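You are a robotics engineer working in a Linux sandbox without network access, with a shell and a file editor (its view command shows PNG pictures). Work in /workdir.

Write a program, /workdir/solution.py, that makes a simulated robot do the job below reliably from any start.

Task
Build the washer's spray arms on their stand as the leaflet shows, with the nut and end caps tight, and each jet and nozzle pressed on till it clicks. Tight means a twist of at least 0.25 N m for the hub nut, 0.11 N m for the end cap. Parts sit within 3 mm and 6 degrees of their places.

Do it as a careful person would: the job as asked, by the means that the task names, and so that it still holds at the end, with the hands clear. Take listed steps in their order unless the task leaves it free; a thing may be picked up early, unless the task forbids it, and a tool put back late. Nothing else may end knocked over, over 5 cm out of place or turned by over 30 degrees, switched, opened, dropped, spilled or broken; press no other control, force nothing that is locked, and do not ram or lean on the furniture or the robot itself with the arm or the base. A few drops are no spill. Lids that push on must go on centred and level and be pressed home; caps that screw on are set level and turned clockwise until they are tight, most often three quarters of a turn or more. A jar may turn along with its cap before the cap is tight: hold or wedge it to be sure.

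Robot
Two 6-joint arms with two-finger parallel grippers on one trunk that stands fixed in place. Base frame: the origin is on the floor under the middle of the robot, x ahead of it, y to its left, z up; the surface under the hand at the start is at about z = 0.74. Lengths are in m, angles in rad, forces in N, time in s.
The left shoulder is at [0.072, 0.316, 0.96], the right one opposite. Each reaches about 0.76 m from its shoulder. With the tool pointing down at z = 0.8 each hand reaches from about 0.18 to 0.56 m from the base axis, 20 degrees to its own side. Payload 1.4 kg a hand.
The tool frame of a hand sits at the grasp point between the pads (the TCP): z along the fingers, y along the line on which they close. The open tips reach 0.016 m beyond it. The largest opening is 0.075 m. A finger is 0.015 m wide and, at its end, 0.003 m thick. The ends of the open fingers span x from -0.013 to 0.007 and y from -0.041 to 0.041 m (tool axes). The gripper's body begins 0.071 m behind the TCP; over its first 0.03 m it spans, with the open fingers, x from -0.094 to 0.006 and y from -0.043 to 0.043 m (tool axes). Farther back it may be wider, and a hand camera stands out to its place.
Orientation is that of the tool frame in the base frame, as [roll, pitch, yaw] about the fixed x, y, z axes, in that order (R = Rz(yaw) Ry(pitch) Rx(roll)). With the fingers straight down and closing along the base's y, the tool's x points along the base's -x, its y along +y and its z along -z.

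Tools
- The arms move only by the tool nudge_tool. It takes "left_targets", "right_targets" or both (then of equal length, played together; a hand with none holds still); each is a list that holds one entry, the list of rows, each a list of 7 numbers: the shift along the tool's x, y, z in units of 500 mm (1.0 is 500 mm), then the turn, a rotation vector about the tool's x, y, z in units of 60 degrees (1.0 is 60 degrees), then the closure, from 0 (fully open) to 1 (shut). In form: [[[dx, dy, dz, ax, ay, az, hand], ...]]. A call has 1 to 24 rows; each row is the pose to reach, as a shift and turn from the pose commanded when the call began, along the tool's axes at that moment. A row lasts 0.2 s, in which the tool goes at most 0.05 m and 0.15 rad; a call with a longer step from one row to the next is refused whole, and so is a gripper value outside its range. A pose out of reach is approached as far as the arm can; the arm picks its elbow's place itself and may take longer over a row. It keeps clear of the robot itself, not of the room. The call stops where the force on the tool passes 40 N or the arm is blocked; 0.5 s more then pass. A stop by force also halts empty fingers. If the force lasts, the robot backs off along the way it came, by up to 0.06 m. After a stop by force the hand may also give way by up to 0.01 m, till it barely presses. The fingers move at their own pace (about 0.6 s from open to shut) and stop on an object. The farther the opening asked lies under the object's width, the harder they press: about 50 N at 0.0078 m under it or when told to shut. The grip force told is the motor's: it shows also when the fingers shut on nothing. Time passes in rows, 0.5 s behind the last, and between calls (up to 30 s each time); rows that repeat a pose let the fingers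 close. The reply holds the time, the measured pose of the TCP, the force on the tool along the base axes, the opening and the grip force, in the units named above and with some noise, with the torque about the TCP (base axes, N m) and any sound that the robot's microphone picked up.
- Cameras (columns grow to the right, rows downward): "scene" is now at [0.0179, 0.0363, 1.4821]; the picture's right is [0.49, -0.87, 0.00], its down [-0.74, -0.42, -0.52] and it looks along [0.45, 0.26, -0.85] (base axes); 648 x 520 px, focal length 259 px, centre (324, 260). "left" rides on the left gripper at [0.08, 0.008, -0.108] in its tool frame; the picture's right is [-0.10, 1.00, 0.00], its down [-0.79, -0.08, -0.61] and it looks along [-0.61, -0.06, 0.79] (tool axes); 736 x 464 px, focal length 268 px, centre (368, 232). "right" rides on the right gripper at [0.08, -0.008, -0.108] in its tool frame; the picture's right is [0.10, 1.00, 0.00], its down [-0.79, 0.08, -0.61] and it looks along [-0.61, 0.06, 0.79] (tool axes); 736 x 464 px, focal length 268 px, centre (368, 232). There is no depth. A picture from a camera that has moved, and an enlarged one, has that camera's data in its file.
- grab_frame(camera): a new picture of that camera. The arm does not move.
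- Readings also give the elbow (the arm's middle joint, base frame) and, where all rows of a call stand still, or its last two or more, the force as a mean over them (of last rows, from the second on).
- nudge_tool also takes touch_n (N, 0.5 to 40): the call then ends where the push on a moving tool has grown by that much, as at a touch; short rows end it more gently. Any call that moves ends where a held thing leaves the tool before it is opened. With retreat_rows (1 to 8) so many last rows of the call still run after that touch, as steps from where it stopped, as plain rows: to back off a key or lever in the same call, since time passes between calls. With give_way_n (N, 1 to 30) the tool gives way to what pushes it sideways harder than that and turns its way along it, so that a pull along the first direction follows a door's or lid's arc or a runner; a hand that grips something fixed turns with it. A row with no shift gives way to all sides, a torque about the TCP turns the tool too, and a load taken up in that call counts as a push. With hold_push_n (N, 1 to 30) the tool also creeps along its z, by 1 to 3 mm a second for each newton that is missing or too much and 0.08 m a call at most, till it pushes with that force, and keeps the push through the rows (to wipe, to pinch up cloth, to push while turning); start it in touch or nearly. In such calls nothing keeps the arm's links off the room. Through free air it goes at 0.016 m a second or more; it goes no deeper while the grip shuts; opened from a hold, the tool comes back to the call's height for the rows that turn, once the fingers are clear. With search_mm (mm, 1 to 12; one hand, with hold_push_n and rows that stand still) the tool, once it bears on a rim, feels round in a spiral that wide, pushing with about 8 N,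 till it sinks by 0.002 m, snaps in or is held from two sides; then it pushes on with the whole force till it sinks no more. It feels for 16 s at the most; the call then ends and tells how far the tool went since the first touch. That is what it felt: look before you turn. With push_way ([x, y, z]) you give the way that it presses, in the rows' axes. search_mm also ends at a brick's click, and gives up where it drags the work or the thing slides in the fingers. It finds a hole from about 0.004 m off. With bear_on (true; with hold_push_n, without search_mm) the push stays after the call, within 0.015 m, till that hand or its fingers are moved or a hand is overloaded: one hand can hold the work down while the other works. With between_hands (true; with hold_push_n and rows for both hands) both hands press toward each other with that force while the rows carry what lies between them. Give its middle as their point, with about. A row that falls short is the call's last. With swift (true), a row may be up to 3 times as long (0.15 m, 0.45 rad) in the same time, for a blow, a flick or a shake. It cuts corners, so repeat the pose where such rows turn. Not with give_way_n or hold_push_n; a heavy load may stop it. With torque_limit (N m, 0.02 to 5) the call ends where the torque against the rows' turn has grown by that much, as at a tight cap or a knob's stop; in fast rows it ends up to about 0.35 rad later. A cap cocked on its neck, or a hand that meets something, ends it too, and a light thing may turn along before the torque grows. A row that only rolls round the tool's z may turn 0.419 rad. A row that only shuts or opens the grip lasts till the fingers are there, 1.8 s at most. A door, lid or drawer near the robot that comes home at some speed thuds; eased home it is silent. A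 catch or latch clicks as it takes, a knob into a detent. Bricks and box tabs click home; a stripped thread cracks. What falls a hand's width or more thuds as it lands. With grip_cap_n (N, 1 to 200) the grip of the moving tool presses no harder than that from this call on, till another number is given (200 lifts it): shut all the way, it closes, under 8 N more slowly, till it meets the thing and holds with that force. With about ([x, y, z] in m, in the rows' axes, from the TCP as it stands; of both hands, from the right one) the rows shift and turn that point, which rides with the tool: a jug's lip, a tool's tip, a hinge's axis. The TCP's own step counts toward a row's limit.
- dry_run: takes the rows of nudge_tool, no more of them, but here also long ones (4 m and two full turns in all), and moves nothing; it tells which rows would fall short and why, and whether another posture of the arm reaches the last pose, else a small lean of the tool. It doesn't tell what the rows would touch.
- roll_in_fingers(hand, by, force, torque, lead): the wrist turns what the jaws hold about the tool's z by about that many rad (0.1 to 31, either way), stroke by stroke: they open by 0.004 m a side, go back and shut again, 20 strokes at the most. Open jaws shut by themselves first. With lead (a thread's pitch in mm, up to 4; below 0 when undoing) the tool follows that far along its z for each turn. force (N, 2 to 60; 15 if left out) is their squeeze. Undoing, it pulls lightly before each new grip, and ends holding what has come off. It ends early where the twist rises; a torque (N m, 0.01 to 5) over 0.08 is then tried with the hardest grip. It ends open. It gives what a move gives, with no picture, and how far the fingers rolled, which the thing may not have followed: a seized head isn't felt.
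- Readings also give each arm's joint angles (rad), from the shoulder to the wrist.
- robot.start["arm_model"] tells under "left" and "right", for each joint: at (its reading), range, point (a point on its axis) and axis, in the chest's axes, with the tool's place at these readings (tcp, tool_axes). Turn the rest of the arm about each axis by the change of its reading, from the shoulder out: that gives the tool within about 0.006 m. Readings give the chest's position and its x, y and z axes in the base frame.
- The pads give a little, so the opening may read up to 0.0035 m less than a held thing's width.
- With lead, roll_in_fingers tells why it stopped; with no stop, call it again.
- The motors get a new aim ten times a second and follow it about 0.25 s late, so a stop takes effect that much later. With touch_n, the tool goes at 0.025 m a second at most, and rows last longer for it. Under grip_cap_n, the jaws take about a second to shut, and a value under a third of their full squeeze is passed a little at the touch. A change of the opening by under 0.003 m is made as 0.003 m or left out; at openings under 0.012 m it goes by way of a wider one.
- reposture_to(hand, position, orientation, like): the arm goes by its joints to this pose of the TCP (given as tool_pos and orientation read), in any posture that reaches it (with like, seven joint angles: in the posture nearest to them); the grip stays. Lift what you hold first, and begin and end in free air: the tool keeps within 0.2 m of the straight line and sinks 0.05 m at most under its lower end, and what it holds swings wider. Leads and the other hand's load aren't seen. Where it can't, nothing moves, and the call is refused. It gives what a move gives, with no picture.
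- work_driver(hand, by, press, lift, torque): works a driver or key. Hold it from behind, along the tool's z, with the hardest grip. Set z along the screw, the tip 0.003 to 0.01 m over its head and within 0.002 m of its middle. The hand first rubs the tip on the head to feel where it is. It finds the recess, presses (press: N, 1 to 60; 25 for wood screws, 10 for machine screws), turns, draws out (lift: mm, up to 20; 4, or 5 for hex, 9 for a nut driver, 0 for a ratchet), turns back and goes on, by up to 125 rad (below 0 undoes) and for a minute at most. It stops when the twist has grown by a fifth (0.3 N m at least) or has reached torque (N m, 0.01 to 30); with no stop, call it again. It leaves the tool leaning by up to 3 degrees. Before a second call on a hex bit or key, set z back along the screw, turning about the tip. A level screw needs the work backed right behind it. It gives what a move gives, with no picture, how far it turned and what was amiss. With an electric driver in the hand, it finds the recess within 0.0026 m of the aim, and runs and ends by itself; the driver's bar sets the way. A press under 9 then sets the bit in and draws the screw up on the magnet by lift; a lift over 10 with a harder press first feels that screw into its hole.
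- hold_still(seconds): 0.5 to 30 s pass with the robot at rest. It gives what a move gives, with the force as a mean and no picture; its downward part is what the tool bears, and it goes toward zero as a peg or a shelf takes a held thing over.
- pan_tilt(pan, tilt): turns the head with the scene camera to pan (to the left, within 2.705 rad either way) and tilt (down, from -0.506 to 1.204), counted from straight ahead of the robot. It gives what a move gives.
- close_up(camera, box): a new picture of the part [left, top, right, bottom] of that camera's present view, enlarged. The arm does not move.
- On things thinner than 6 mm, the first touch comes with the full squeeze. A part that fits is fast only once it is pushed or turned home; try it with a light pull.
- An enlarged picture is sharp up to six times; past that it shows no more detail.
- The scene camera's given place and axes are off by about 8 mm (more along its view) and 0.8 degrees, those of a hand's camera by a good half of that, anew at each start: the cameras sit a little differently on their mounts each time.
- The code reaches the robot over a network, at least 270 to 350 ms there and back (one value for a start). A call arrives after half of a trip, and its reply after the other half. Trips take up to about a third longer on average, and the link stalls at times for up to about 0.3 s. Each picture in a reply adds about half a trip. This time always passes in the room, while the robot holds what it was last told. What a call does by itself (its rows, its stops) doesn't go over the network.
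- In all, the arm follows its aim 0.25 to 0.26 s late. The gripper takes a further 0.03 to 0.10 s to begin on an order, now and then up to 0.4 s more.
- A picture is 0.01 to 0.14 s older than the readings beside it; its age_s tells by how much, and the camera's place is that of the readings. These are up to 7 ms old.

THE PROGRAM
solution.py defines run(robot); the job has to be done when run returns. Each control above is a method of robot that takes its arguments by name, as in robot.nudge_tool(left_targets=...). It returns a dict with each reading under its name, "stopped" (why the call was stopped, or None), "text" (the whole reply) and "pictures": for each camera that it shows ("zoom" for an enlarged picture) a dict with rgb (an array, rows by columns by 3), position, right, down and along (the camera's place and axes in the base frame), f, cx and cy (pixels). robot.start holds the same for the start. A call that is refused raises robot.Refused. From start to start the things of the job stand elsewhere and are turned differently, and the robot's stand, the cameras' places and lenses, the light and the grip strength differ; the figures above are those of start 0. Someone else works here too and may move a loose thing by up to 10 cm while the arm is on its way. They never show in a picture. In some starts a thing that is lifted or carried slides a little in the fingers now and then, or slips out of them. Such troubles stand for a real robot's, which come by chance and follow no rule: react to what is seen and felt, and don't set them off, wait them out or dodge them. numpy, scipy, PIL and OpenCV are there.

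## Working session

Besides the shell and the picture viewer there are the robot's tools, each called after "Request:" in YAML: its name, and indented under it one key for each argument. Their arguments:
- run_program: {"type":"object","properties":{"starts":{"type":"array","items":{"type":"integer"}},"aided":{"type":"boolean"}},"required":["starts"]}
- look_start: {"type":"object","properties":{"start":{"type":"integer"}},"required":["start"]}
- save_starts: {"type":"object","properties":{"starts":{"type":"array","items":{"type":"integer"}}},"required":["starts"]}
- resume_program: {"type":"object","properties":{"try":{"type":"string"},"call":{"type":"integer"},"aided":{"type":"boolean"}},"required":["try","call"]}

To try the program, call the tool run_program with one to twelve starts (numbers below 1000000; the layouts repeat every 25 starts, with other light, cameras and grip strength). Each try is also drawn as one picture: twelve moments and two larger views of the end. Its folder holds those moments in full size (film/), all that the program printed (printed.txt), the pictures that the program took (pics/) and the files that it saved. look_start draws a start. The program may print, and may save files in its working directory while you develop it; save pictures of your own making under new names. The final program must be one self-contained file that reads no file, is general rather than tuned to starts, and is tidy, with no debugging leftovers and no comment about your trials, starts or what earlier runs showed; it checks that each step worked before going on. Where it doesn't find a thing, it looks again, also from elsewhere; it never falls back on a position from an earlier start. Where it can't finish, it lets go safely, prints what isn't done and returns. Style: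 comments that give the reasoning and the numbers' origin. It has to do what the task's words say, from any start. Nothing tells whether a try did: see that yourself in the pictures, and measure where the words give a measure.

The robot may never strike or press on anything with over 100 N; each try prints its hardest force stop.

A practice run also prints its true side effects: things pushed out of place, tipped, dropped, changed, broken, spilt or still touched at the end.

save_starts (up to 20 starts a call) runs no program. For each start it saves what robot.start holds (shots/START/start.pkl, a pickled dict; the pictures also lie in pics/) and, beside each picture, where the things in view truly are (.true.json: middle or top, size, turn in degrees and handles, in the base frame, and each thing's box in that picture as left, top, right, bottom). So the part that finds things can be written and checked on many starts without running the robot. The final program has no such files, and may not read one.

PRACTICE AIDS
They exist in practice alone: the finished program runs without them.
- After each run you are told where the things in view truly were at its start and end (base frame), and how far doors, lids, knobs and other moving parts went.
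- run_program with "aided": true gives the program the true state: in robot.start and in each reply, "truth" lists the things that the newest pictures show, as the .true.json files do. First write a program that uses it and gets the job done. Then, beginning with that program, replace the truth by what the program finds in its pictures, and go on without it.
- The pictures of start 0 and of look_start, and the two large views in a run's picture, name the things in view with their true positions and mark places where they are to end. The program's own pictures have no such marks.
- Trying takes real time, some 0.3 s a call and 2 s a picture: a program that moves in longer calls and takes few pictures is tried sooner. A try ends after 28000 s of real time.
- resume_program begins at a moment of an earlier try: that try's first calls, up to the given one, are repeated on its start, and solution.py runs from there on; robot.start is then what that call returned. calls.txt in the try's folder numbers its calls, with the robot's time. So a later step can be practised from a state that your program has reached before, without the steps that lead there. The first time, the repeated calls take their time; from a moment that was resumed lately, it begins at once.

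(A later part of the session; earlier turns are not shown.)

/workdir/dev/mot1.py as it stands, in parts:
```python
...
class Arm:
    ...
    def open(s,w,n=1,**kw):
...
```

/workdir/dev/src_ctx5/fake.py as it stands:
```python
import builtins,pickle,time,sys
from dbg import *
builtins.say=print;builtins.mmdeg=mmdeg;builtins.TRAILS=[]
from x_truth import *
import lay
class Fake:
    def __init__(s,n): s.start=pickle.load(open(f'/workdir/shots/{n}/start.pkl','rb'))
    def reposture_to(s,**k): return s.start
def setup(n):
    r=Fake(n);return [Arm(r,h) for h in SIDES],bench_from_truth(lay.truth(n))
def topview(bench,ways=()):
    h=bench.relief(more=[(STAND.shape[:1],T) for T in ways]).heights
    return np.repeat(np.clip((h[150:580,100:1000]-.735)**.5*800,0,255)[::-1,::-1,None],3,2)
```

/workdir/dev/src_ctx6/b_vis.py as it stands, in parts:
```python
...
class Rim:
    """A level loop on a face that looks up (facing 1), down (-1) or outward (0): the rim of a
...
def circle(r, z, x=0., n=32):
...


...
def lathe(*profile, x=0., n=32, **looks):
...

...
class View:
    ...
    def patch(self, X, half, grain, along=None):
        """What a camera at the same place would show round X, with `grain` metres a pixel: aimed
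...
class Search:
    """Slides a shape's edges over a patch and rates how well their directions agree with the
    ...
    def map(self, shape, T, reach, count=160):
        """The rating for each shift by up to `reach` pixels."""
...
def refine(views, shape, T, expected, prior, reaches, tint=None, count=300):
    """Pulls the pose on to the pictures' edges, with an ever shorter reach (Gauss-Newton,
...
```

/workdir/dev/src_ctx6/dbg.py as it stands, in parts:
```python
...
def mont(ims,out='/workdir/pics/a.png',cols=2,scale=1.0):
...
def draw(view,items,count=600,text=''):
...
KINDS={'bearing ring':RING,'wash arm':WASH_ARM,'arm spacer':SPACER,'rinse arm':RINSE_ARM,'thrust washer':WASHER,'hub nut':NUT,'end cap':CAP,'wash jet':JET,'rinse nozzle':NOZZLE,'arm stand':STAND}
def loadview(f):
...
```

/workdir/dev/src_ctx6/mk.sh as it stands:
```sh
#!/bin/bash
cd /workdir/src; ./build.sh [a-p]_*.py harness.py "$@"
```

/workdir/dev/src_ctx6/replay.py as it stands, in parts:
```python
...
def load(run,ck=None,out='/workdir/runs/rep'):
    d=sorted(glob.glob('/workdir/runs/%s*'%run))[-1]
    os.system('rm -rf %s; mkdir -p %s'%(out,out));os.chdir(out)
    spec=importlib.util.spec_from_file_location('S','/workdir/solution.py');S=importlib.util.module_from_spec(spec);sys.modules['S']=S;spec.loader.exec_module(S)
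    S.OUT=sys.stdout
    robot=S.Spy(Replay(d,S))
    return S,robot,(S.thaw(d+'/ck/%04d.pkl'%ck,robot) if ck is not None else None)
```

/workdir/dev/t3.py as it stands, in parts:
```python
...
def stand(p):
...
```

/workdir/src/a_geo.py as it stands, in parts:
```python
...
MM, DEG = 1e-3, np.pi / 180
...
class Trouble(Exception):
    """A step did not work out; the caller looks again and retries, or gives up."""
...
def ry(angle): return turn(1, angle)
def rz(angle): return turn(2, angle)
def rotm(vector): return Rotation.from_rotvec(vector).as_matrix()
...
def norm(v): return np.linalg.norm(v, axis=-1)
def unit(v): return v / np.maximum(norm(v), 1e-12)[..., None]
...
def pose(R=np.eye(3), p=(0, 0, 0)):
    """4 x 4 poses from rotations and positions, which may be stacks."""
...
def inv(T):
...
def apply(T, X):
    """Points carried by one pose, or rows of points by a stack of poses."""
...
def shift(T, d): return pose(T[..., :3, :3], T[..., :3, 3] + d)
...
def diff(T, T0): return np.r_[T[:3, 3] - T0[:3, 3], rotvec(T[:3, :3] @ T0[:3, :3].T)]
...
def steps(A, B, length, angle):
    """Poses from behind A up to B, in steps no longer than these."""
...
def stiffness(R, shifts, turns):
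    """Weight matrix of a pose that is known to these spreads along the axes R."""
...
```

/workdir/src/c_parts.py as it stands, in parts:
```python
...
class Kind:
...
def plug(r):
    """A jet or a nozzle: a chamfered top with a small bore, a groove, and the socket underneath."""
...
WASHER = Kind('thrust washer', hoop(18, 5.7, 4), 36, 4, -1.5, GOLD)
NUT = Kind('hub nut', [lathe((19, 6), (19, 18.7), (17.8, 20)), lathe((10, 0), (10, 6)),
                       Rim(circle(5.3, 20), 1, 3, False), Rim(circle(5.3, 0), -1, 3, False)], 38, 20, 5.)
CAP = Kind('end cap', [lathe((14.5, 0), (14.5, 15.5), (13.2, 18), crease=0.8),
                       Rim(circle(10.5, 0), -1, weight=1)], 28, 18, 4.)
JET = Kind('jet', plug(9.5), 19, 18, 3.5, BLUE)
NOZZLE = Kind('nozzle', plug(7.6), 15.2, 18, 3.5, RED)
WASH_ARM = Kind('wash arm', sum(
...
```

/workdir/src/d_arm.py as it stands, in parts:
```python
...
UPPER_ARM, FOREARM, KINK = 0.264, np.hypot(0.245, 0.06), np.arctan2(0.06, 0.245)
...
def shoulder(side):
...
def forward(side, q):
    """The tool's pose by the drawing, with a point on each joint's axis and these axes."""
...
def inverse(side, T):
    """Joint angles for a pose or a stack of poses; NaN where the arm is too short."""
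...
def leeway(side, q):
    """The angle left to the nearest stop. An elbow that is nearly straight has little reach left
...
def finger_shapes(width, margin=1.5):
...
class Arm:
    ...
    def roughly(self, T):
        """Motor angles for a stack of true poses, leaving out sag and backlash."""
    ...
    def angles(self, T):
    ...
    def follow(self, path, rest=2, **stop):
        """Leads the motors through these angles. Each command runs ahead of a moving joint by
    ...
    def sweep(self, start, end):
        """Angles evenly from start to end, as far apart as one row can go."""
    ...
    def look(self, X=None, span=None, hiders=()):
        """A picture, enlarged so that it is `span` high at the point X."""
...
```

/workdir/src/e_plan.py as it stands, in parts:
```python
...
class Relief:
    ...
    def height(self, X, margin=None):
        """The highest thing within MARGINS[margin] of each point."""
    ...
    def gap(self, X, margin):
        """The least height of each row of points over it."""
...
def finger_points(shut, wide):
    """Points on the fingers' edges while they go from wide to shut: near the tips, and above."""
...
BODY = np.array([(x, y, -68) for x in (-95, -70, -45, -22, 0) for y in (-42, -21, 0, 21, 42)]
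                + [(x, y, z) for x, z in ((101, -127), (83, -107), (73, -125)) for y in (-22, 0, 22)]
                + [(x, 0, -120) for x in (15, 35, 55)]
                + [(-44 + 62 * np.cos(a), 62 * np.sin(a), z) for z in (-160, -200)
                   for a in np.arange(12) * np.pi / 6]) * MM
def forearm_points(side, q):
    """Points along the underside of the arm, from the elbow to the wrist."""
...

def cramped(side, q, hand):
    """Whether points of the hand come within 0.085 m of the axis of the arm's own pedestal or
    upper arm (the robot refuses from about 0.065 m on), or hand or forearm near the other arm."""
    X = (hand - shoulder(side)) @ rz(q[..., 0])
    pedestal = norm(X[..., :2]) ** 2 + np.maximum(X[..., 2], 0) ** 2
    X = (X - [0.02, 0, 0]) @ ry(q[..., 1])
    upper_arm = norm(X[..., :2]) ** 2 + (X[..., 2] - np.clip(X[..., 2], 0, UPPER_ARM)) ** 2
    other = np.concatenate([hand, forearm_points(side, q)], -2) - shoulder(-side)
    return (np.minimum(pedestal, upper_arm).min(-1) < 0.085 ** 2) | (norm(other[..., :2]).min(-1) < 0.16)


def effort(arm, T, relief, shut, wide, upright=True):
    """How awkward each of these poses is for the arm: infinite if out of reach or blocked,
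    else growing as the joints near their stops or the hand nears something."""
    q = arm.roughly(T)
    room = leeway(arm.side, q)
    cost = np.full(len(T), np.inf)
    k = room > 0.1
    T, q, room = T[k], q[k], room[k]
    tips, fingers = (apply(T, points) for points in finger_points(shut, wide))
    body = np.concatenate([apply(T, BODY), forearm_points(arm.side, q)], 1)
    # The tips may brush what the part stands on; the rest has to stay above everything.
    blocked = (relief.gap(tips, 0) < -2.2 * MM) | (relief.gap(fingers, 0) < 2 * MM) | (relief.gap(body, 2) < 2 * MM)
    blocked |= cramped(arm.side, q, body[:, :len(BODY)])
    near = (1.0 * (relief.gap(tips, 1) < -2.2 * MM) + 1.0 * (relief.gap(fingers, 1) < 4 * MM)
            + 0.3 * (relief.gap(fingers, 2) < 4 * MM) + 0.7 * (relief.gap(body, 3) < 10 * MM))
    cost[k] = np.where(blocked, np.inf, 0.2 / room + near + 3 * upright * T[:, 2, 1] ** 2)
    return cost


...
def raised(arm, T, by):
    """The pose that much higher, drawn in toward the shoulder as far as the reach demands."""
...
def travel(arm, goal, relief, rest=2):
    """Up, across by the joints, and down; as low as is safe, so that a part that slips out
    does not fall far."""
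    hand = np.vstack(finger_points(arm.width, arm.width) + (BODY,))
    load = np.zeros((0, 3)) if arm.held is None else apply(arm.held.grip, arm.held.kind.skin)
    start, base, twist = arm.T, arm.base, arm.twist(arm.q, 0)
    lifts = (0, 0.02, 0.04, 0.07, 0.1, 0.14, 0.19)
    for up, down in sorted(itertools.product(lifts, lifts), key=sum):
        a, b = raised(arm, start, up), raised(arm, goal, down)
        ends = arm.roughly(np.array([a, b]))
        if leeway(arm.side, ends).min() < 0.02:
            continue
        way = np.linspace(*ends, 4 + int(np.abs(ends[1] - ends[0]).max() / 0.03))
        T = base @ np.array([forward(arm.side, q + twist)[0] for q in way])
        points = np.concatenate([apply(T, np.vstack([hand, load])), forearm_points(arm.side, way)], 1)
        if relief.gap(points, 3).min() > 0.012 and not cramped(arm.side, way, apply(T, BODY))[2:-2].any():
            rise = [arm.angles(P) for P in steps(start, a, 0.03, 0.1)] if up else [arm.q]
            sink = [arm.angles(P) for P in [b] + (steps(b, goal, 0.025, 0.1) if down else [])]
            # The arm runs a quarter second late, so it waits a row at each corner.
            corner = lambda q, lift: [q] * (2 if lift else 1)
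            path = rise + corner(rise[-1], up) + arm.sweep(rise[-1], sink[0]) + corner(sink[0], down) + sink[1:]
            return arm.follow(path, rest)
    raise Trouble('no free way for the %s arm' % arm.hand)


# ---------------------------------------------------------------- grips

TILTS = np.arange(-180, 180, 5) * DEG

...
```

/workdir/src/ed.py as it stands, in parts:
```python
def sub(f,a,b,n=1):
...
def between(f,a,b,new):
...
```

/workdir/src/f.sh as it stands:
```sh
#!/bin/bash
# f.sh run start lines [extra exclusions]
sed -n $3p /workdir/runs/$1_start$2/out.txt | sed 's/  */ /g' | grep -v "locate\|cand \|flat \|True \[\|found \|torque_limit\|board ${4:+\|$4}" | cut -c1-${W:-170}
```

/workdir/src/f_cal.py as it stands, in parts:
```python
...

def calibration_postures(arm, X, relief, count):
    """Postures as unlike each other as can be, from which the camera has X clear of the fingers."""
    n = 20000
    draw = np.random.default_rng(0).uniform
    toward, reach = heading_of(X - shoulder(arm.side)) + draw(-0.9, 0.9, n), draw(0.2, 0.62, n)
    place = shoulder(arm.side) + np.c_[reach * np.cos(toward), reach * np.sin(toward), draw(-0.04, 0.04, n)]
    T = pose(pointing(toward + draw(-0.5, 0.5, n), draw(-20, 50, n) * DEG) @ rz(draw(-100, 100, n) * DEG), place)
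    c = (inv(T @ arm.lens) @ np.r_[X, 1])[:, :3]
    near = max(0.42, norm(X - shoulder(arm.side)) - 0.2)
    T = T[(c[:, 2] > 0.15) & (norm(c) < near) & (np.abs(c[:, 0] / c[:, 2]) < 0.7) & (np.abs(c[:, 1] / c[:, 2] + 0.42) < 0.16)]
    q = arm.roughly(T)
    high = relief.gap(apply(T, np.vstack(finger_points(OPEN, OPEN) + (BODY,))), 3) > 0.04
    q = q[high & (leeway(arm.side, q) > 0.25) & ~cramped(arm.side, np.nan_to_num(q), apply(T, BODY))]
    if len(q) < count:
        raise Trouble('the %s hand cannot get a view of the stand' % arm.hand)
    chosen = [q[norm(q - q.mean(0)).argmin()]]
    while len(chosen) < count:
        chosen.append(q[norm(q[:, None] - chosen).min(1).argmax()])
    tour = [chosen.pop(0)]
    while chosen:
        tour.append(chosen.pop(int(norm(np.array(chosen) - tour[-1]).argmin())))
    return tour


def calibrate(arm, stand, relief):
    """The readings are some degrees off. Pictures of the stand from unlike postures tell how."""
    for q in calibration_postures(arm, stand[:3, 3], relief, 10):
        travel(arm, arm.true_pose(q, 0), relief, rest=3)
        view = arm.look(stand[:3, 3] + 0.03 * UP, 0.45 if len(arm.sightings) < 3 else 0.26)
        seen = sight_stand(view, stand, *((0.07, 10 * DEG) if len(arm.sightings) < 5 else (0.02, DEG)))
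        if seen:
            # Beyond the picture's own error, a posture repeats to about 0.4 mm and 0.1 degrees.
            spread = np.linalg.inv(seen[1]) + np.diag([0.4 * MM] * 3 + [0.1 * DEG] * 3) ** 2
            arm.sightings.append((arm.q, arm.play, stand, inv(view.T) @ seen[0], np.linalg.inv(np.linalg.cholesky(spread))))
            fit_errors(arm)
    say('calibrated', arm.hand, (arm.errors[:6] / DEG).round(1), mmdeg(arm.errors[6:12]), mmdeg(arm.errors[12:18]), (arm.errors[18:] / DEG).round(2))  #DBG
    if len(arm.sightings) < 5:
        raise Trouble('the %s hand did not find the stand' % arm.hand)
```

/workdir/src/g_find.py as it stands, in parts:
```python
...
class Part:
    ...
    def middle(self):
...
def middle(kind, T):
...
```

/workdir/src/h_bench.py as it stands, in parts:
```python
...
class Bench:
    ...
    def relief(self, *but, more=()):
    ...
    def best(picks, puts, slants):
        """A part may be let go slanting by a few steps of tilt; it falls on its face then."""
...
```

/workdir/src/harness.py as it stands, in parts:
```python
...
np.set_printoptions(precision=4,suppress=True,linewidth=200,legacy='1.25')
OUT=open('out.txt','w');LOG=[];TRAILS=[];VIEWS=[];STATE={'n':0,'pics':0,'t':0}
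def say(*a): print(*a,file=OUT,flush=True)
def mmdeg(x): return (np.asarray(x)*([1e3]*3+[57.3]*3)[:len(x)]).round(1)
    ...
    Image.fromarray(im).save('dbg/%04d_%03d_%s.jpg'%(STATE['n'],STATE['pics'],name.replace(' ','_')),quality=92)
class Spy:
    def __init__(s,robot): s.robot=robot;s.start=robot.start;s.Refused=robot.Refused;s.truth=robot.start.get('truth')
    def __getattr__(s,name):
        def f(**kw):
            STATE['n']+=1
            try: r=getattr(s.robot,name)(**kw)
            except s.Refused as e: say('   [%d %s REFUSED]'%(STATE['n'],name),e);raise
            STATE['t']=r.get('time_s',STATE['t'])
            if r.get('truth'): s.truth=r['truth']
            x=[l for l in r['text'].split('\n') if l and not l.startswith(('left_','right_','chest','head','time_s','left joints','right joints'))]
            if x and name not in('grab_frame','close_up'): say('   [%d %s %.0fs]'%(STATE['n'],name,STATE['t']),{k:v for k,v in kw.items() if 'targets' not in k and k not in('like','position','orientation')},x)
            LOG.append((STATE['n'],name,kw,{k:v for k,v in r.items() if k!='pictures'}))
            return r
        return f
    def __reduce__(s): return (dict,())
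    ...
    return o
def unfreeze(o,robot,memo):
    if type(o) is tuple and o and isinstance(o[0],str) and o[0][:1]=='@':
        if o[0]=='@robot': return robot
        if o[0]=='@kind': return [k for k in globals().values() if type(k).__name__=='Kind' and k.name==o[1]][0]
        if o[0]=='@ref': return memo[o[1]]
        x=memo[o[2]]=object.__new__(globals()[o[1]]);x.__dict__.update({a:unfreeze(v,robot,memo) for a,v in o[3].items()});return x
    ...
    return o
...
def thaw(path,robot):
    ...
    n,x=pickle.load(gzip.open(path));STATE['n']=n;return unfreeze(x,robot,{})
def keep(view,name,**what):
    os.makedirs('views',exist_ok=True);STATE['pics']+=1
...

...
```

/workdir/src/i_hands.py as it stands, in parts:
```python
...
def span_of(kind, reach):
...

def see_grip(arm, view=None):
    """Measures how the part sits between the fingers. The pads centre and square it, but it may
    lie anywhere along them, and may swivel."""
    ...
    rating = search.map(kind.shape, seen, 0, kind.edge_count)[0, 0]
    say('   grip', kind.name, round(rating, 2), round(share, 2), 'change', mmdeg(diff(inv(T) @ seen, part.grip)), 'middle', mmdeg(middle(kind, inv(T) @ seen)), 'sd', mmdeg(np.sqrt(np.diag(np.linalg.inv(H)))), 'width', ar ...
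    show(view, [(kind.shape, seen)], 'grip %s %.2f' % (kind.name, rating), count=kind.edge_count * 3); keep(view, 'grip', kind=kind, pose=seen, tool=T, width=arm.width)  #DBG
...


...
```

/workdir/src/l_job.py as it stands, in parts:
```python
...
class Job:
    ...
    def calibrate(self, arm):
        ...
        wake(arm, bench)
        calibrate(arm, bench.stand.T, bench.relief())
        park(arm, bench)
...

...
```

```bash
cd /workdir/src; cp -r /workdir/src /workdir/dev/src_ctx8; cat > /tmp/e.py <<'E'
from ed import *
sub('c_parts.py',"""CAP = Kind('end cap', [lathe((14.5, 0), (14.5, 15.5), (13.2, 18), crease=0.8),
                       Rim(circle(10.5, 0), -1, weight=1)], 28, 18, 4.)""","""CAP = Kind('end cap', [lathe((13.95, 0), (14.2, 2), (14.2, 15.5), (12.95, 18.9), crease=0.8),
                       Rim(circle(10.5, 0), -1, weight=1)], 28, 19, 4.)""")
between('i_hands.py',"def see_grip(","    say('   grip'",'''def fit_grip(view, kind, T, expected):
    """The pose of a part in the fingers at T, its rating and the share of its edges that are met.
    The pads centre and square it, but it may lie anywhere along them, and may swivel. An outline
    alone may pass a swivel off as a change of distance, so a poor fit is tried from other starts."""
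    X = middle(kind, expected)
    search = Search(view.patch(X, min(kind.radius, 0.12) + 0.022, np.clip(kind.radius / 28, 0.3 * MM, MM)), kind.tint)
    prior, fits = stiffness(T[:3, :3], [0.004, 0.002, 0.004], [0.03, 0.1, 0.03]), []
    for swivel, farther in itertools.product((0, -1, 1, -2, 2, -3, 3), (0, -0.003, 0.003)):
        guess = pose(rotm(swivel * (10 if kind.round else 2) * DEG * T[:3, 1]), X) @ shift(expected, -X)
        start = search.best(kind.shape, shift(guess, farther * unit(X - view.eye)), 0.008)[1]
        seen, share, _ = refine([view], kind.shape, start, guess, prior, np.array([2, 1.3, 0.8, 0.5, 0.35]) * MM,
                                kind.tint, 2 * kind.edge_count)
        rating = search.map(kind.shape, seen, 0, kind.edge_count)[0, 0]
        fits.append((share + rating - 0.02 * abs(swivel) - 5 * abs(farther), seen, rating, share))
        if share > (0.88 if kind.round else 0.65):
            break
    return max(fits, key=lambda fit: fit[0])[1:]


def see_grip(arm):
    """Measures how the part sits between the fingers."""
    part, T = arm.held, arm.T
    kind, expected = part.kind, T @ part.grip
    view = arm.look(middle(kind, expected), span_of(kind, 0.012))
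    seen, rating, share = fit_grip(view, kind, T, expected)
''')
sub('i_hands.py',""", 'sd', mmdeg(np.sqrt(np.diag(np.linalg.inv(H)))), 'width', arm.width)""",""", 'width', arm.width)""")
E
cat ed.py; PYTHONPATH=. python /tmp/e.py; sed -n 72,106p i_hands.py | cut -c1-100
cat > t37.py <<'E'
from fake import *
from multiprocessing import Pool
F=sorted(sum([glob.glob('/workdir/runs/%s_start*/views/*_grip.pkl'%r) for r in ('029','030')],[]))
def test(f):
    v,y=loadview(f);v.hiders=[(finger_shapes(y['width']),y['tool'])];k=y['kind'];t=time.time()
    P,r,s=fit_grip(v,k,y['tool'],y['pose'])
    T=y['tool'];return f[14:-9],k.name,round(r,2),round(s,2),mmdeg(np.r_[apply(inv(T),middle(k,P))-apply(inv(T),middle(k,y['pose'])),diff(inv(T)@P,inv(T)@y['pose'])[3:]]),round(time.time()-t,1)
if __name__=='__main__':
    R=Pool(2).map(test,F)
    for r in R:
        if norm(r[4][:3])>1.8 or abs(r[4][4])>3: print(*r)
    for k in KINDS.values():
        x=[r for r in R if r[1]==k.name]
        if x: print(k.name,len(x),'share',np.percentile([r[3] for r in x],[0,10,50]),'t',np.mean([r[5] for r in x]).round(1))
E
OMP_NUM_THREADS=1 python t37.py
```

```text
def sub(f,a,b,n=1):
    s=open(f).read();assert s.count(a)>=1,(f,a);assert n==0 or s.count(a)==n,(f,a,s.count(a));open(f,'w').write(s.replace(a,b))
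def between(f,a,b,new):
    s=open(f).read();i=s.index(a);j=s.index(b,i) if b else len(s);open(f,'w').write(s[:i]+new+s[j:])


def fit_grip(view, kind, T, expected):
    """The pose of a part in the fingers at T, its rating and the share of its edges that are met.
    The pads centre and square it, but it may lie anywhere along them, and may swivel. An outline
    alone may pass a swivel off as a change of distance, so a poor fit is tried from other starts.""
    X = middle(kind, expected)
    search = Search(view.patch(X, min(kind.radius, 0.12) + 0.022, np.clip(kind.radius / 28, 0.3 * MM
    prior, fits = stiffness(T[:3, :3], [0.004, 0.002, 0.004], [0.03, 0.1, 0.03]), []
    for swivel, farther in itertools.product((0, -1, 1, -2, 2, -3, 3), (0, -0.003, 0.003)):
        guess = pose(rotm(swivel * (10 if kind.round else 2) * DEG * T[:3, 1]), X) @ shift(expected,
        start = search.best(kind.shape, shift(guess, farther * unit(X - view.eye)), 0.008)[1]
        seen, share, _ = refine([view], kind.shape, start, guess, prior, np.array([2, 1.3, 0.8, 0.5,
                                kind.tint, 2 * kind.edge_count)
        rating = search.map(kind.shape, seen, 0, kind.edge_count)[0, 0]
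        fits.append((share + rating - 0.02 * abs(swivel) - 5 * abs(farther), seen, rating, share))
        if share > (0.88 if kind.round else 0.65):
            break
    return max(fits, key=lambda fit: fit[0])[1:]


def see_grip(arm):
    """Measures how the part sits between the fingers."""
    part, T = arm.held, arm.T
    kind, expected = part.kind, T @ part.grip
    view = arm.look(middle(kind, expected), span_of(kind, 0.012))
    seen, rating, share = fit_grip(view, kind, T, expected)
    say('   grip', kind.name, round(rating, 2), round(share, 2), 'change', mmdeg(diff(inv(T) @ seen,
    show(view, [(kind.shape, seen)], 'grip %s %.2f' % (kind.name, rating), count=kind.edge_count * 3
    if arm.width < kind.width - 0.005 or rating < kind.convincing - 0.15 and share < 0.5:
        raise Trouble('the %s is no longer in the fingers' % kind.name)
    part.grip = inv(T) @ seen


def approach(arm, bench, part, goal):
029_start1/views/0791 nozzle 0.75 0.67 [-1.1  0.1  2.7 -0.4  4.6  0.6] 0.4
029_start13/views/0104 bearing ring 0.79 0.78 [ 4.5 -0.2 -1.1 -0.2 -9.6  0.2] 0.4
030_start0/views/0267 rinse arm 0.38 0.6 [ 4.1 -4.6 -0.4  0.6  2.1 -1.1] 1.1
030_start0/views/0324 rinse arm 0.66 0.81 [ 0.7  0.3 -2.   0.1  0.6  0. ] 0.1
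030_start0/views/0648 end cap 0.85 0.85 [ 0.6  0.4 -0.5  4.2  6.7 -0.2] 0.4
030_start0/views/0652 end cap 0.77 0.91 [ 0.6  0.4 -0.4  3.6  7.  -0.3] 0.1
030_start13/views/0476 end cap 0.81 0.9 [-1.   0.5  3.  -0.2 -0.7  0.2] 0.0
030_start13/views/0480 end cap 0.85 0.94 [-1.4  0.6  3.6 -0.2 -0.8  0.2] 0.0
030_start13/views/0495 end cap 0.85 0.93 [-1.4  0.6  3.6 -0.2 -0.8  0.2] 0.0
030_start13/views/0509 end cap 0.85 0.95 [-1.3  0.5  3.3 -0.2 -0.8 -0.1] 0.0
030_start13/views/0547 end cap 0.84 0.88 [-1.2  0.3  2.1  2.6 10.5  0.7] 0.1
030_start13/views/0552 end cap 0.75 0.86 [-2.2  0.2  3.4  2.1 14.   0.5] 0.4
030_start13/views/0570 end cap 0.85 0.87 [-2.9  0.4  4.4  2.3 15.1  0.3] 0.4
030_start13/views/0586 end cap 0.83 0.8 [-3.   0.5  4.7  2.  15.3  0.9] 0.4
030_start13/views/0740 end cap 0.86 0.89 [ 0.6  0.3 -0.5  4.1  6.4 -0.6] 0.1
030_start13/views/0744 end cap 0.76 0.92 [ 0.7  0.3 -0.4  3.9  3.5 -0.9] 0.0
030_start8/views/0427 end cap 0.91 0.95 [-2.  -0.7  4.2  0.1 -0.8 -0.3] 0.0
030_start8/views/0432 end cap 0.86 0.94 [-2.1 -0.7  4.4  0.1 -0.8 -0.4] 0.0
030_start8/views/0447 end cap 0.85 0.94 [-2.2 -0.8  4.5  0.2 -0.8 -0.3] 0.0
030_start8/views/0461 end cap 0.86 0.93 [-2.1 -0.7  4.4  0.1 -0.8 -0.4] 0.0
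bearing ring 12 share [0.58  0.724 0.78 ] t 0.4
wash arm 15 share [0.65  0.694 0.78 ] t 0.1
spacer 16 share [0.59  0.615 0.735] t 0.3
rinse arm 15 share [0.6   0.676 0.77 ] t 0.2
thrust washer 12 share [0.8   0.811 0.865] t 0.2
hub nut 16 share [0.88 0.89 0.92] t 0.0
end cap 37 share [0.68  0.856 0.91 ] t 0.1
jet 46 share [0.75 0.8  0.92] t 0.1
nozzle 43 share [0.67  0.754 0.83 ] t 0.3
```

```bash
cd /workdir/src; cat > t32.py <<'E'
from fake import *
ims=[]
for f in ['029_start1/views/0791','029_start13/views/0104','030_start0/views/0648','030_start13/views/0586']:
    v,x=loadview('/workdir/runs/%s_grip.pkl'%f);v.hiders=[(finger_shapes(x['width']),x['tool'])];k=x['kind']
    P=fit_grip(v,k,x['tool'],x['pose'])[0]
    p=v.patch(middle(k,x['pose']),k.radius+.008,(k.radius+.008)/300)
    if k is CAP: p.image=255*(np.clip(p.image/90,0,1))**.7
    ims.append(draw(p,[(k.shape,x['pose']),(k.shape,P)],count=1500))
mont(ims,cols=2)
E
python t32.py
```

```text
(no output)
```

View /workdir/pics/a.png

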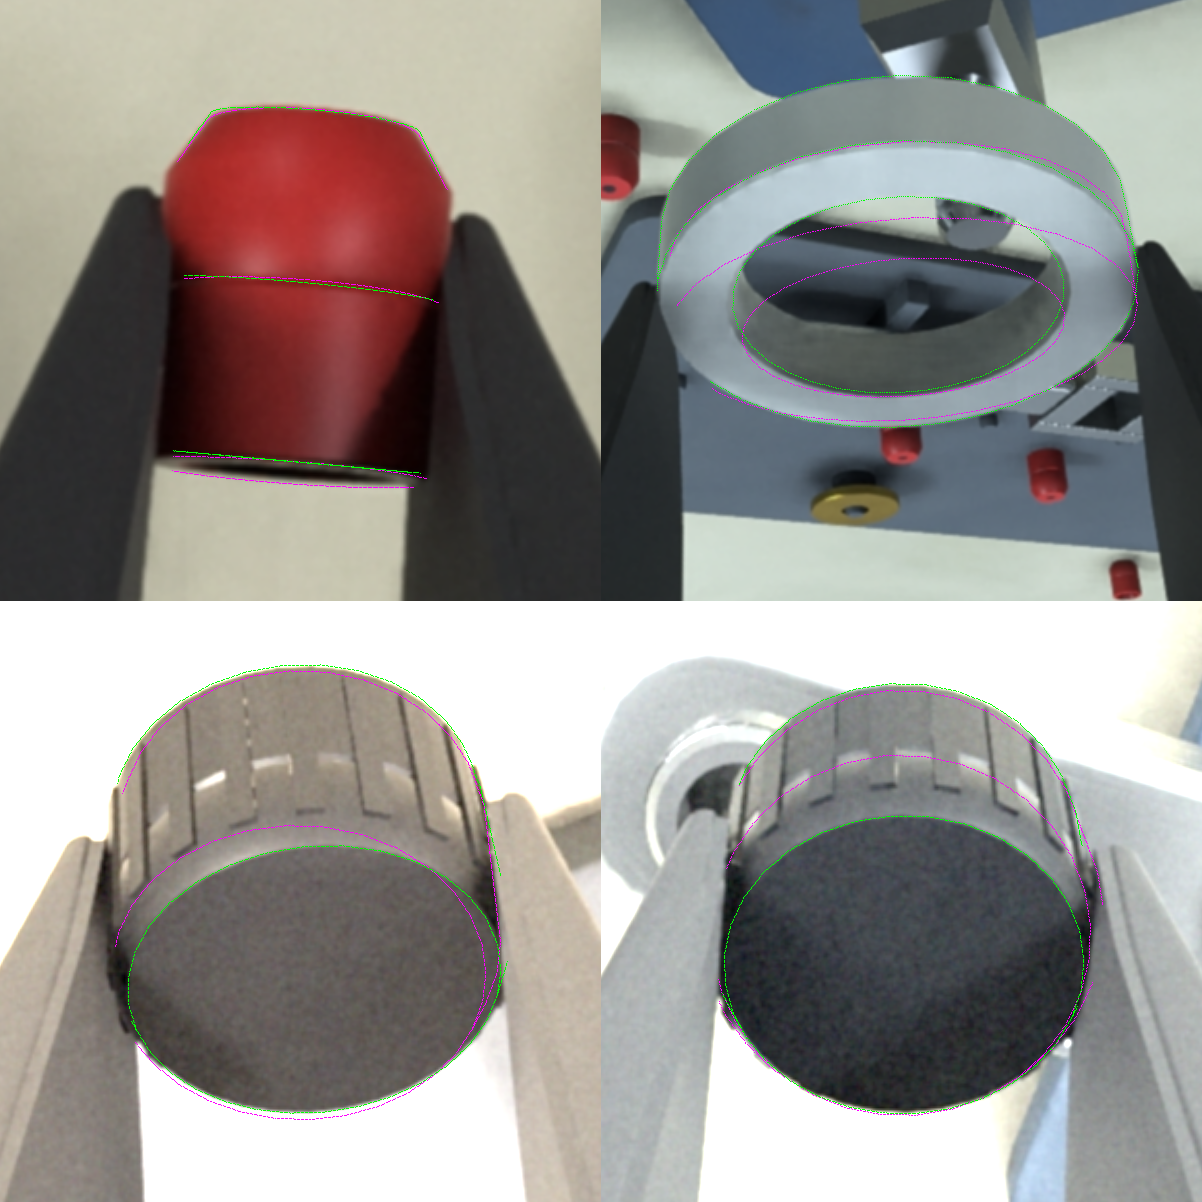

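```bash
cd /workdir/src; OMP_NUM_THREADS=1 python t35.py "hub nut" "[lathe((19,6),(19,18.8),(18,20)),lathe((10,0),(10,6)),Rim(circle(5.35,20),1,3,False)],10" "[lathe((19.2,6),(19.2,18.8),(18,20)),lathe((10,0),(10,6)),Rim(circle(5.4,20),1,3,False)],10" "[lathe((19,5.8),(19,18.6),(18,20)),lathe((10,0),(10,6)),Rim(circle(5.4,20),1,3,False)],10" "[lathe((19,6),(19,18.5),(17.9,20)),lathe((10,0),(10,6)),Rim(circle(5.35,20),1,3,False)],10"; OMP_NUM_THREADS=1 python t35.py "rinse nozzle" "NOZZLE.shape,9" "plug(7.5),9"; OMP_NUM_THREADS=1 python t35.py "wash jet" "JET.shape,9" ;  OMP_NUM_THREADS=1 python t35.py "end cap" "CAP.shape,9.5"; grep -h -A12 "grip hub nut" ../runs/0{29,30}_start*/out.txt | grep "entered" | cut -c1-80
```

```text
8 7
[lathe((19,6),(19,18.8),(18,20)),lathe((10,0),(10,6)),Rim(circle(5.35,20),1,3,False)],10 
   share 0.799 mean ray,side,up,z,lat [-1.8 -0.1  1.2  2.1  0.7] sd [1.  0.5 0.9 1.3 0.3] hover dz -0.4
[lathe((19.2,6),(19.2,18.8),(18,20)),lathe((10,0),(10,6)),Rim(circle(5.4,20),1,3,False)],10 
   share 0.912 mean ray,side,up,z,lat [-1.1 -0.   1.3  1.7  0.7] sd [1.  0.5 0.9 1.2 0.3] hover dz -1.2
[lathe((19,5.8),(19,18.6),(18,20)),lathe((10,0),(10,6)),Rim(circle(5.4,20),1,3,False)],10 
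   share 0.883 mean ray,side,up,z,lat [-1.3 -0.1  1.3  1.9  0.6] sd [1.  0.5 0.9 1.2 0.3] hover dz -0.8
[lathe((19,6),(19,18.5),(17.9,20)),lathe((10,0),(10,6)),Rim(circle(5.35,20),1,3,False)],10 
   share 0.907 mean ray,side,up,z,lat [-2.  -0.1  1.3  2.4  0.8] sd [1.  0.5 0.9 1.2 0.3] hover dz -0.2
16 15
NOZZLE.shape,9 
   share 0.812 mean ray,side,up,z,lat [ 1.2 -0.1  0.2 -0.5  1.5] sd [1.1 0.8 0.6 0.8 0.7] hover dz -1.0
plug(7.5),9 
   share 0.824 mean ray,side,up,z,lat [ 0.3 -0.1  0.2  0.   1.1] sd [1.  0.8 0.6 0.8 0.6] hover dz 0.4
20 18
JET.shape,9 
   share 0.901 mean ray,side,up,z,lat [ 0.5 -0.2  0.  -0.3  1. ] sd [1.4 0.7 0.6 1.3 0.6] hover dz 0.6
20 15
CAP.shape,9.5 
   share 0.869 mean ray,side,up,z,lat [-0.3 -0.5  0.4  0.7  1.2] sd [2.2 0.7 0.6 2.1 0.4] hover dz 2.4
   entered [-0.4 -2.1  9.7] [-5.1, -4.7, 4.3] 0.0372
   entered [-0.6  0.1 11.9] [-8.4, -2.1, 3.5] 0.0371
   entered [-1.  -0.6  7.2] [-8.1, -11.0, -0.6] 0.037
   entered [ 2.8 -0.9 19.5] [-5.8, 2.6, 14.8] 0.0369
   entered [-1.5  2.2 12.2] [-5.8, 3.9, 8.8] 0.0369
   entered [ 4.6  1.4 18.8] [-3.9, -1.1, 14.8] 0.0371
   entered [-0.7 -0.1 10.9] [-5.4, -1.1, 5.4] 0.0371
   entered [-2.3 -1.8  8.7] [-4.9, -2.3, 2.2] 0.037
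```

```bash
cd /workdir/src; cat > /tmp/e.py <<'E'
from ed import *
sub('c_parts.py',"plug(7.6), 15.2,","plug(7.5), 15,")
sub('c_parts.py',"lathe((19, 6), (19, 18.7), (17.8, 20))","lathe((19.15, 6), (19.15, 18.7), (18, 20))")
sub('c_parts.py',"Rim(circle(5.3, 20), 1, 3, False), Rim(circle(5.3, 0), -1, 3, False)","Rim(circle(5.4, 20), 1, 3, False), Rim(circle(5.4, 0), -1, 3, False)")
E
PYTHONPATH=. python /tmp/e.py; W=220 ./f.sh 030 6 1,200 "stand \[" | tail -30; python - <<'E'
import pickle,numpy as np
L=pickle.load(open('/workdir/runs/030_start6/log.pkl','rb'))
for n,name,kw,r in L:
    if 46<=n<=60: print(n,name,r.get('right_joint angles'),r.get('right_tool_pos'),r.get('right_elbow'))
E
```

```text
 rating 0.54614764
 rating 0.87509567
calibrated left [ 1.1 0.3 -0.2 1.2 1.1 -0. ] [ 1.8 -0.7 6.8 -0.6 -0. 0. ] [-4.9 8.4 -3. -0.2 -0.8 0. ] [ 0. 0.05 0. 0.33 0.23 -0.05 0.14 0.05 0.04 0.08 0.16 0.1 ]
 [57 nudge_tool 130s] {} ["right hand out of reach, approached as far as the arm can: row 8 (row 8: the arm would meet the robot's body; short by 0.016 m and 0.017 rad)"]
SETBACK the right arm was stopped on its way [('calibrate', 2215), ('calibrate', 1066), ('travel', 938), ('follow', 674)]
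=== checkpoint setback call 58 t 131
 truth [('arm stand', [0.388, 0.434, 0.802], 0), ('bearing ring', [0.18, 0.854, 0.752], 17), ('wash arm', [0.216, 0.626, 0.772], 0), ('arm spacer', [0.671, 0.159, 0.756], 17), ('rinse arm', [0.541, 0.301, 0.768], 0), ('t
46 close_up None None None
47 nudge_tool [1.012, 0.946, 0.0, 0.805, 0.74, 1.258, 1.155] [0.305, 0.2604, 0.9434] [0.1841, -0.1008, 1.1139]
48 close_up None None None
49 nudge_tool [1.026, 0.979, 0.0, 0.644, 0.815, 1.417, -0.374] [0.3688, 0.2277, 0.9437] [0.1841, -0.0951, 1.1071]
50 close_up None None None
51 nudge_tool [1.121, 0.812, 0.0, 0.815, 1.237, 1.473, -1.592] [0.3141, 0.1627, 0.9532] [0.1521, -0.109, 1.142]
52 close_up None None None
53 nudge_tool [0.932, 0.625, 0.0, 1.396, 0.323, 1.216, -1.674] [0.4042, 0.1912, 0.9539] [0.164, -0.1601, 1.174]
54 close_up None None None
55 nudge_tool [0.93, -0.075, 0.0, 2.407, 0.073, 1.471, -1.719] [0.3134, -0.0053, 0.922] [0.0601, -0.3001, 1.2232]
56 close_up None None None
57 nudge_tool [1.698, -0.017, 0.0, 2.098, 0.414, 2.065, -0.991] [0.1247, 0.0732, 0.9805] [0.058, -0.2849, 1.2239]
58 reposture_to [1.698, -0.017, 0.0, 2.098, 0.419, 2.08, -0.977] [0.1264, 0.0705, 0.9807] [0.058, -0.2849, 1.2239]
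59 reposture_to [1.698, -0.017, 0.0, 2.098, 0.421, 2.082, -0.977] [0.1265, 0.0704, 0.9807] [0.058, -0.2849, 1.2239]
60 nudge_tool [-0.646, -0.412, 0.0, 1.449, 1.047, 1.677, -0.199] [0.2688, -0.4901, 1.2238] [-0.008, -0.2479, 1.202]
```

```bash
cd /workdir/src; W=200 ./f.sh 030 6 '200,$' "stand \[\|truth" | tail -12; echo; W=230 ./f.sh 030 8 185,215 "stand \[\|truth\|settle"
```

```text
 [89 nudge_tool 201s] {} ["right hand out of reach, approached as far as the arm can: row 8 (row 8: the arm would meet the robot's body; short by 0.016 m and 0.017 rad)"]
SETBACK the right arm was stopped on its way [('calibrate', 2215), ('calibrate', 1066), ('travel', 938), ('follow', 674)]
=== checkpoint setback call 90 t 202
 [121 nudge_tool 271s] {} ["right hand out of reach, approached as far as the arm can: row 8 (row 8: the arm would meet the robot's body; short by 0.014 m and 0.017 rad)"]
SETBACK the right arm was stopped on its way [('calibrate', 2215), ('calibrate', 1066), ('travel', 938), ('follow', 674)]
=== checkpoint setback call 122 t 272
end {'n': 125, 'pics': 3, 't': 281.3, 'setbacks': 3}

 guide [0.74, 0.71, 0.7] [0.88] [-1.4 -0.9 -0.1 -0.2 -0. -0. ] sd [0.1 0.1 0.1 0.1 0.1 0.1]
 mounted bearing ring 0.73 0.63 [ 0.6 -0.8 -1. 0.5 1.7 0.1] [0.47 0.67 0.76 0.75 0.73 0.72 0.51 0.27 0.16 0.1 0.07 0.1 0.09 0.09 0.04 0.08 0.08]
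=== checkpoint bearing ring call 133 t 269
---- seat 1 wash arm
 inspect wash arm 0.67 [-1.7 -2.3 -3.2] [-0.0048 -0.0026 1. ] ground 0.754
 plan wash arm 5.7 left tilts [35, 35] roomy 1 1 to None
 hover wash arm 0.61 [ 2.1 1.9 -0.7 0.3 -0.3 0.5]
 dip 12.6 -> [ 0.6 -0.3 -0.2] [-5.6, 2.9, 1.9]
 shut 0.0478 54.3 [ 1. -0.1 -0.4 0.5 0.6 -0.1]
 grip wash arm 0.57 0.83 change [ 1.9 -0.3 0. -0.1 0.6 0.1] middle [ 3.4 -0.3 12.3] sd [0.3 0.2 0.1 0.5 0.1 0.1] width 0.0478
SETBACK no free way for the left arm [('fill', 2293), ('mount', 1796), ('line_up', 1753), ('go', 1436), ('travel', 939)]
=== checkpoint setback call 147 t 295
SETBACK no free way for the left arm [('recover', 2201), ('free_hands', 2194), ('set_down', 1576), ('go', 1436), ('travel', 939)]
=== checkpoint setback call 148 t 297
SETBACK no free way for the left arm [('recover', 2201), ('free_hands', 2194), ('set_down', 1576), ('go', 1436), ('travel', 939)]
=== checkpoint setback call 149 t 298
SETBACK no free way for the left arm [('recover', 2201), ('free_hands', 2194), ('set_down', 1576), ('go', 1436), ('travel', 939)]
=== checkpoint setback call 150 t 299
 dip 7.6 -> [-4.8 2. 3.9] [-4.4, 3.1, 1.6]
```

```bash
cd /workdir/src; cat replay.py | head -30; cat > t38.py <<'E'
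from fake import *
import gzip,l_job
exec(open('harness.py').read().split('class Spy')[0].replace("open('out.txt','w')","sys.stdout"))
from l_job import *
src=open('harness.py').read();exec(src[src.index('def unfreeze'):src.index('def keep')])
def load(p): return thaw(p,None)
if __name__=='__main__':
    job=load('/workdir/runs/030_start8/ck/0147.pkl');arm=job.arms[0];b=job.bench;rel=b.relief()
    print(arm.T,arm.q,arm.held.kind.name,b.stand.T[:3,3])
    hand = np.vstack(finger_points(arm.width, arm.width) + (BODY,));load_=apply(arm.held.grip, arm.held.kind.skin)
    for up in (0,.02,.04,.07,.1,.14,.19):
        a=raised(arm,arm.T,up);q=arm.roughly(a)
        print(up,a[:3,3],leeway(1,q),rel.gap(apply(a,hand),3),rel.gap(apply(a,load_),3),cramped(1,q,apply(a,BODY)))
E
python t38.py;  W=200 ./f.sh 030 8 215,232 "stand \[\|truth\|settle"
```

```text
"""Offline replay of a recorded try: S,robot,job=load('017',ck) ; the solution's calls get the recorded replies."""
import sys,os,glob,json,pickle,importlib.util,numpy as np
from PIL import Image
class End(BaseException): pass
class Replay:
    class Refused(Exception): pass
    def __init__(s,d,S):
        s.S=S;L=pickle.load(open(d+'/log.pkl','rb'));s.log={l[0]:l for l in L}
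        pics=sorted([f for f in glob.glob(d+'/pics/*.png') if not os.path.basename(f).startswith('000')],key=lambda f:int(os.path.basename(f).split('_')[0]))
        ns=[l[0] for l in L if l[1] in('close_up','grab_frame')];s.pics=dict(zip(ns,pics[len(pics)-len(ns):]))
        s.start=pickle.load(open(d+'/start.pkl','rb')) if os.path.exists(d+'/start.pkl') else {}
    def __getattr__(s,name):
        def f(**kw):
            n=s.S.STATE['n']
            if n not in s.log or s.log[n][1]!=name: raise End('call %d %s differs'%(n,name))
            r=dict(s.log[n][3]);r.setdefault('text','')
            if n in s.pics:
                p=json.load(open(s.pics[n][:-3]+'json'));p['rgb']=np.array(Image.open(s.pics[n]).convert('RGB'))
                r['pictures']={'zoom' if name=='close_up' else kw['camera']:p}
            return r
        return f
def load(run,ck=None,out='/workdir/runs/rep'):
    d=sorted(glob.glob('/workdir/runs/%s*'%run))[-1]
    os.system('rm -rf %s; mkdir -p %s'%(out,out));os.chdir(out)
    spec=importlib.util.spec_from_file_location('S','/workdir/solution.py');S=importlib.util.module_from_spec(spec);sys.modules['S']=S;spec.loader.exec_module(S)
    S.OUT=sys.stdout
    robot=S.Spy(Replay(d,S))
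    return S,robot,(S.thaw(d+'/ck/%04d.pkl'%ck,robot) if ck is not None else None)
[[-0.831   0.0707  0.5517  0.5474]
 [ 0.0711  0.9973 -0.0207  0.114 ]
 [-0.5516  0.022  -0.8338  0.8135]
 [ 0.      0.      0.      1.    ]] [-0.3885  0.7473  1.5309  0.3024 -0.1408 -0.2339] wash arm [ 0.3526 -0.1546  0.74  ]
0 [0.5474 0.114  0.8135] 1.231881682317297 0.047741948796746314 -0.2634496333083929 False
0.02 [0.5474 0.114  0.8335] 1.1702185792079725 0.06774194879674633 -0.24344963330839287 False
0.04 [0.5474 0.114  0.8535] 1.1062512253859285 0.08774194879674635 -0.22344963330839285 False
0.07 [0.5474 0.114  0.8835] 1.0060258011911125 0.11774194879674627 -0.19344963330839293 False
0.1 [0.5474 0.114  0.9135] 0.9003669271424314 0.1477419487967463 -0.1634496333083929 False
0.14 [0.5474 0.114  0.9535] 0.7490970599799952 0.18774194879674633 -0.12344963330839287 False
0.19 [0.5474 0.114  1.0035] 0.5324023108536078 0.23774194879674637 -0.07344963330839283 False
 dip 7.6 -> [-4.8 2. 3.9] [-4.4, 3.1, 1.6]
 dip 3.9 -> [-3.9 1.4 2.9] [-4.5, 3.1, 2.0]
 put [-3.7 1.3 3. 0.6 0.8 -0.2]
```

```bash
cd /workdir/src; cat > /tmp/e.py <<'E'
from ed import *
between('e_plan.py',"def cramped(","def effort(",'''def cramped(side, q, hand):
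    """Whether points of the hand come within 0.085 m of the axis of the arm's own pedestal or upper
    arm (the robot refuses from about 0.065 m on), or hand or forearm near the other arm or the neck."""
    X = (hand - shoulder(side)) @ rz(q[..., 0])
    pedestal = norm(X[..., :2]) ** 2 + np.maximum(X[..., 2], 0) ** 2
    X = (X - [0.02, 0, 0]) @ ry(q[..., 1])
    upper_arm = norm(X[..., :2]) ** 2 + (X[..., 2] - np.clip(X[..., 2], 0, UPPER_ARM)) ** 2
    X = np.concatenate([hand, forearm_points(side, q)], -2)[..., :2]
    others = (norm(X - shoulder(-side)[:2]) < 0.16) | (norm(X) < 0.13)
    return (np.minimum(pedestal, upper_arm).min(-1) < 0.085 ** 2) | others.any(-1)


''')
between('e_plan.py',"    lifts = (0, 0.02","\n\n# ---------------------------------------------------------------- grips",'''    lifts, ways = (0, 0.02, 0.04, 0.07, 0.1, 0.14, 0.19), []
    for up, down in sorted(itertools.product(lifts, lifts), key=sum):
        a, b = raised(arm, start, up), raised(arm, goal, down)
        ends = arm.roughly(np.array([a, b]))
        if leeway(arm.side, ends).min() < 0.02:
            continue
        way = np.linspace(*ends, 6 + int(np.abs(ends[1] - ends[0]).max() / 0.03))
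        T = base @ np.array([forward(arm.side, q + twist)[0] for q in way])
        X = np.concatenate([apply(T, np.vstack([hand, load])), forearm_points(arm.side, way)], 1)
        if relief.gap(X[2:-2], 0).min() > 0.004 and not cramped(arm.side, way, apply(T, BODY))[2:-2].any():
            # The full margin cannot be had where the way begins or ends beside something tall.
            close = sum(np.sum(X[..., 2] - relief.height(X, margin) < 0.012) * weight for margin, weight in ((3, 1), (2, 5)))
            ways.append((close, up, down, a, b))
            if not close:
                break
    if not ways:
        raise Trouble('no free way for the %s arm' % arm.hand)
    close, up, down, a, b = min(ways, key=lambda way: way[0])
    if close: say('   narrow way', close, up, down)  #DBG
    rise = [arm.angles(P) for P in steps(start, a, 0.03, 0.1)] if up else [arm.q]
    sink = [arm.angles(P) for P in [b] + (steps(b, goal, 0.025, 0.1) if down else [])]
    # The arm runs a quarter second late, so it waits a row at each corner.
    corner = lambda q, lift: [q] * (2 if lift else 1)
    arm.follow(rise + corner(rise[-1], up) + arm.sweep(rise[-1], sink[0]) + corner(sink[0], down) + sink[1:], rest)
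''')
sub('f_cal.py',"def calibration_postures(arm, X, relief, count):","def calibration_postures(arm, X, relief, count, dice):")
sub('f_cal.py',"    n = 20000\n    draw = np.random.default_rng(0).uniform\n","    n, draw = 20000, dice.uniform\n")
sub('f_cal.py',"def calibrate(arm, stand, relief):","def calibrate(arm, stand, relief, dice):")
sub('f_cal.py',"relief, 10):","relief, 10, dice):")
sub('l_job.py',"calibrate(arm, bench.stand.T, bench.relief())","calibrate(arm, bench.stand.T, bench.relief(), self.dice)")
E
PYTHONPATH=. python /tmp/e.py; python - <<'E'
from fake import *
import pickle
L=pickle.load(open('/workdir/runs/030_start6/log.pkl','rb'))
for n,name,kw,r in L:
    if n in(55,57):
        T=pose(Rotation.from_euler('xyz',r['right_orientation']).as_matrix(),r['right_tool_pos']);q=inverse(-1,T)
        X=np.concatenate([apply(T,BODY),forearm_points(-1,q)]);k=norm(X[:,:2]).argmin();print(n,X[k],norm(X[k,:2]),X[:,0].min())
E
W=170 ./f.sh 030 13 '1160,1185' "stand \[\|truth"; grep -n "seat 1[0-5]\|seat [89]" ../runs/030_start8/out.txt
```

```text
55 [ 0.1546 -0.0767  1.0667] 0.1725690202044794 0.06006032142197291
57 [-0.0233 -0.0078  1.0556] 0.024561254311518763 -0.048546325850294725
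---- seat 11 jet
 inspect jet 0.93 [ 2.6 -1.8 4. ] [0.4392 0.0641 0.8961] ground 0.7412
 hover jet 0.96 [-0.2 2.4 0.4 -0.1 -0.6 0.4]
 settle [ 3. 0.7 0. -0.2 -0.8 0. ] [ 0. 0. -1.05 0. 0. 1.64]
 settle [-2.2 1.3 0. -1.1 0.2 0. ] [0. 0. 0.9 0. 0. 0.56]
 settle [ 1.7 -0.4 0. -1.8 -0.3 0. ] [ 0. 0. -0.64 0. 0. 0. ]
 settle [ 1.4 0. 0. -1.8 -0.3 0. ] [ 0. 0. -0.49 0. 0. 0. ]
 settled [-1.6 0.9 0. -1.7 0.1 0. ] high 20.4
 dip 14.4 -> [ 5. -1.7 4.6] [-5.2, 2.2, 2.3]
 settle [-1.9 0.9 0. -1.6 0.2 0. ] [0. 0. 0.77 0. 0. 0. ]
 settled [ 0.7 -0.1 0. -1.7 -0.2 0. ] high 3.5
 dip 3.5 -> [-0.4 0.1 1.7] [0.5, -0.6, 1.9]
 dip 1.7 -> [-1. 0.2 -0.3] [-5.3, 1.1, 2.0]
 shut 0.0 42.2 [ 1. -0.3 1.6 1.6 -0.3 -1.4]
SETBACK the fingers missed the jet [('fill', 2292), ('fetch', 2236), ('snatch', 1599), ('pick', 1532)]
=== checkpoint setback call 929 t 1809
703:---- seat 8 jet
741:---- seat 9 jet
773:---- seat 10 jet
837:---- seat 11 jet
917:---- seat 12 nozzle
945:---- seat 13 nozzle
974:---- seat 14 nozzle
1004:---- seat 15 nozzle
```

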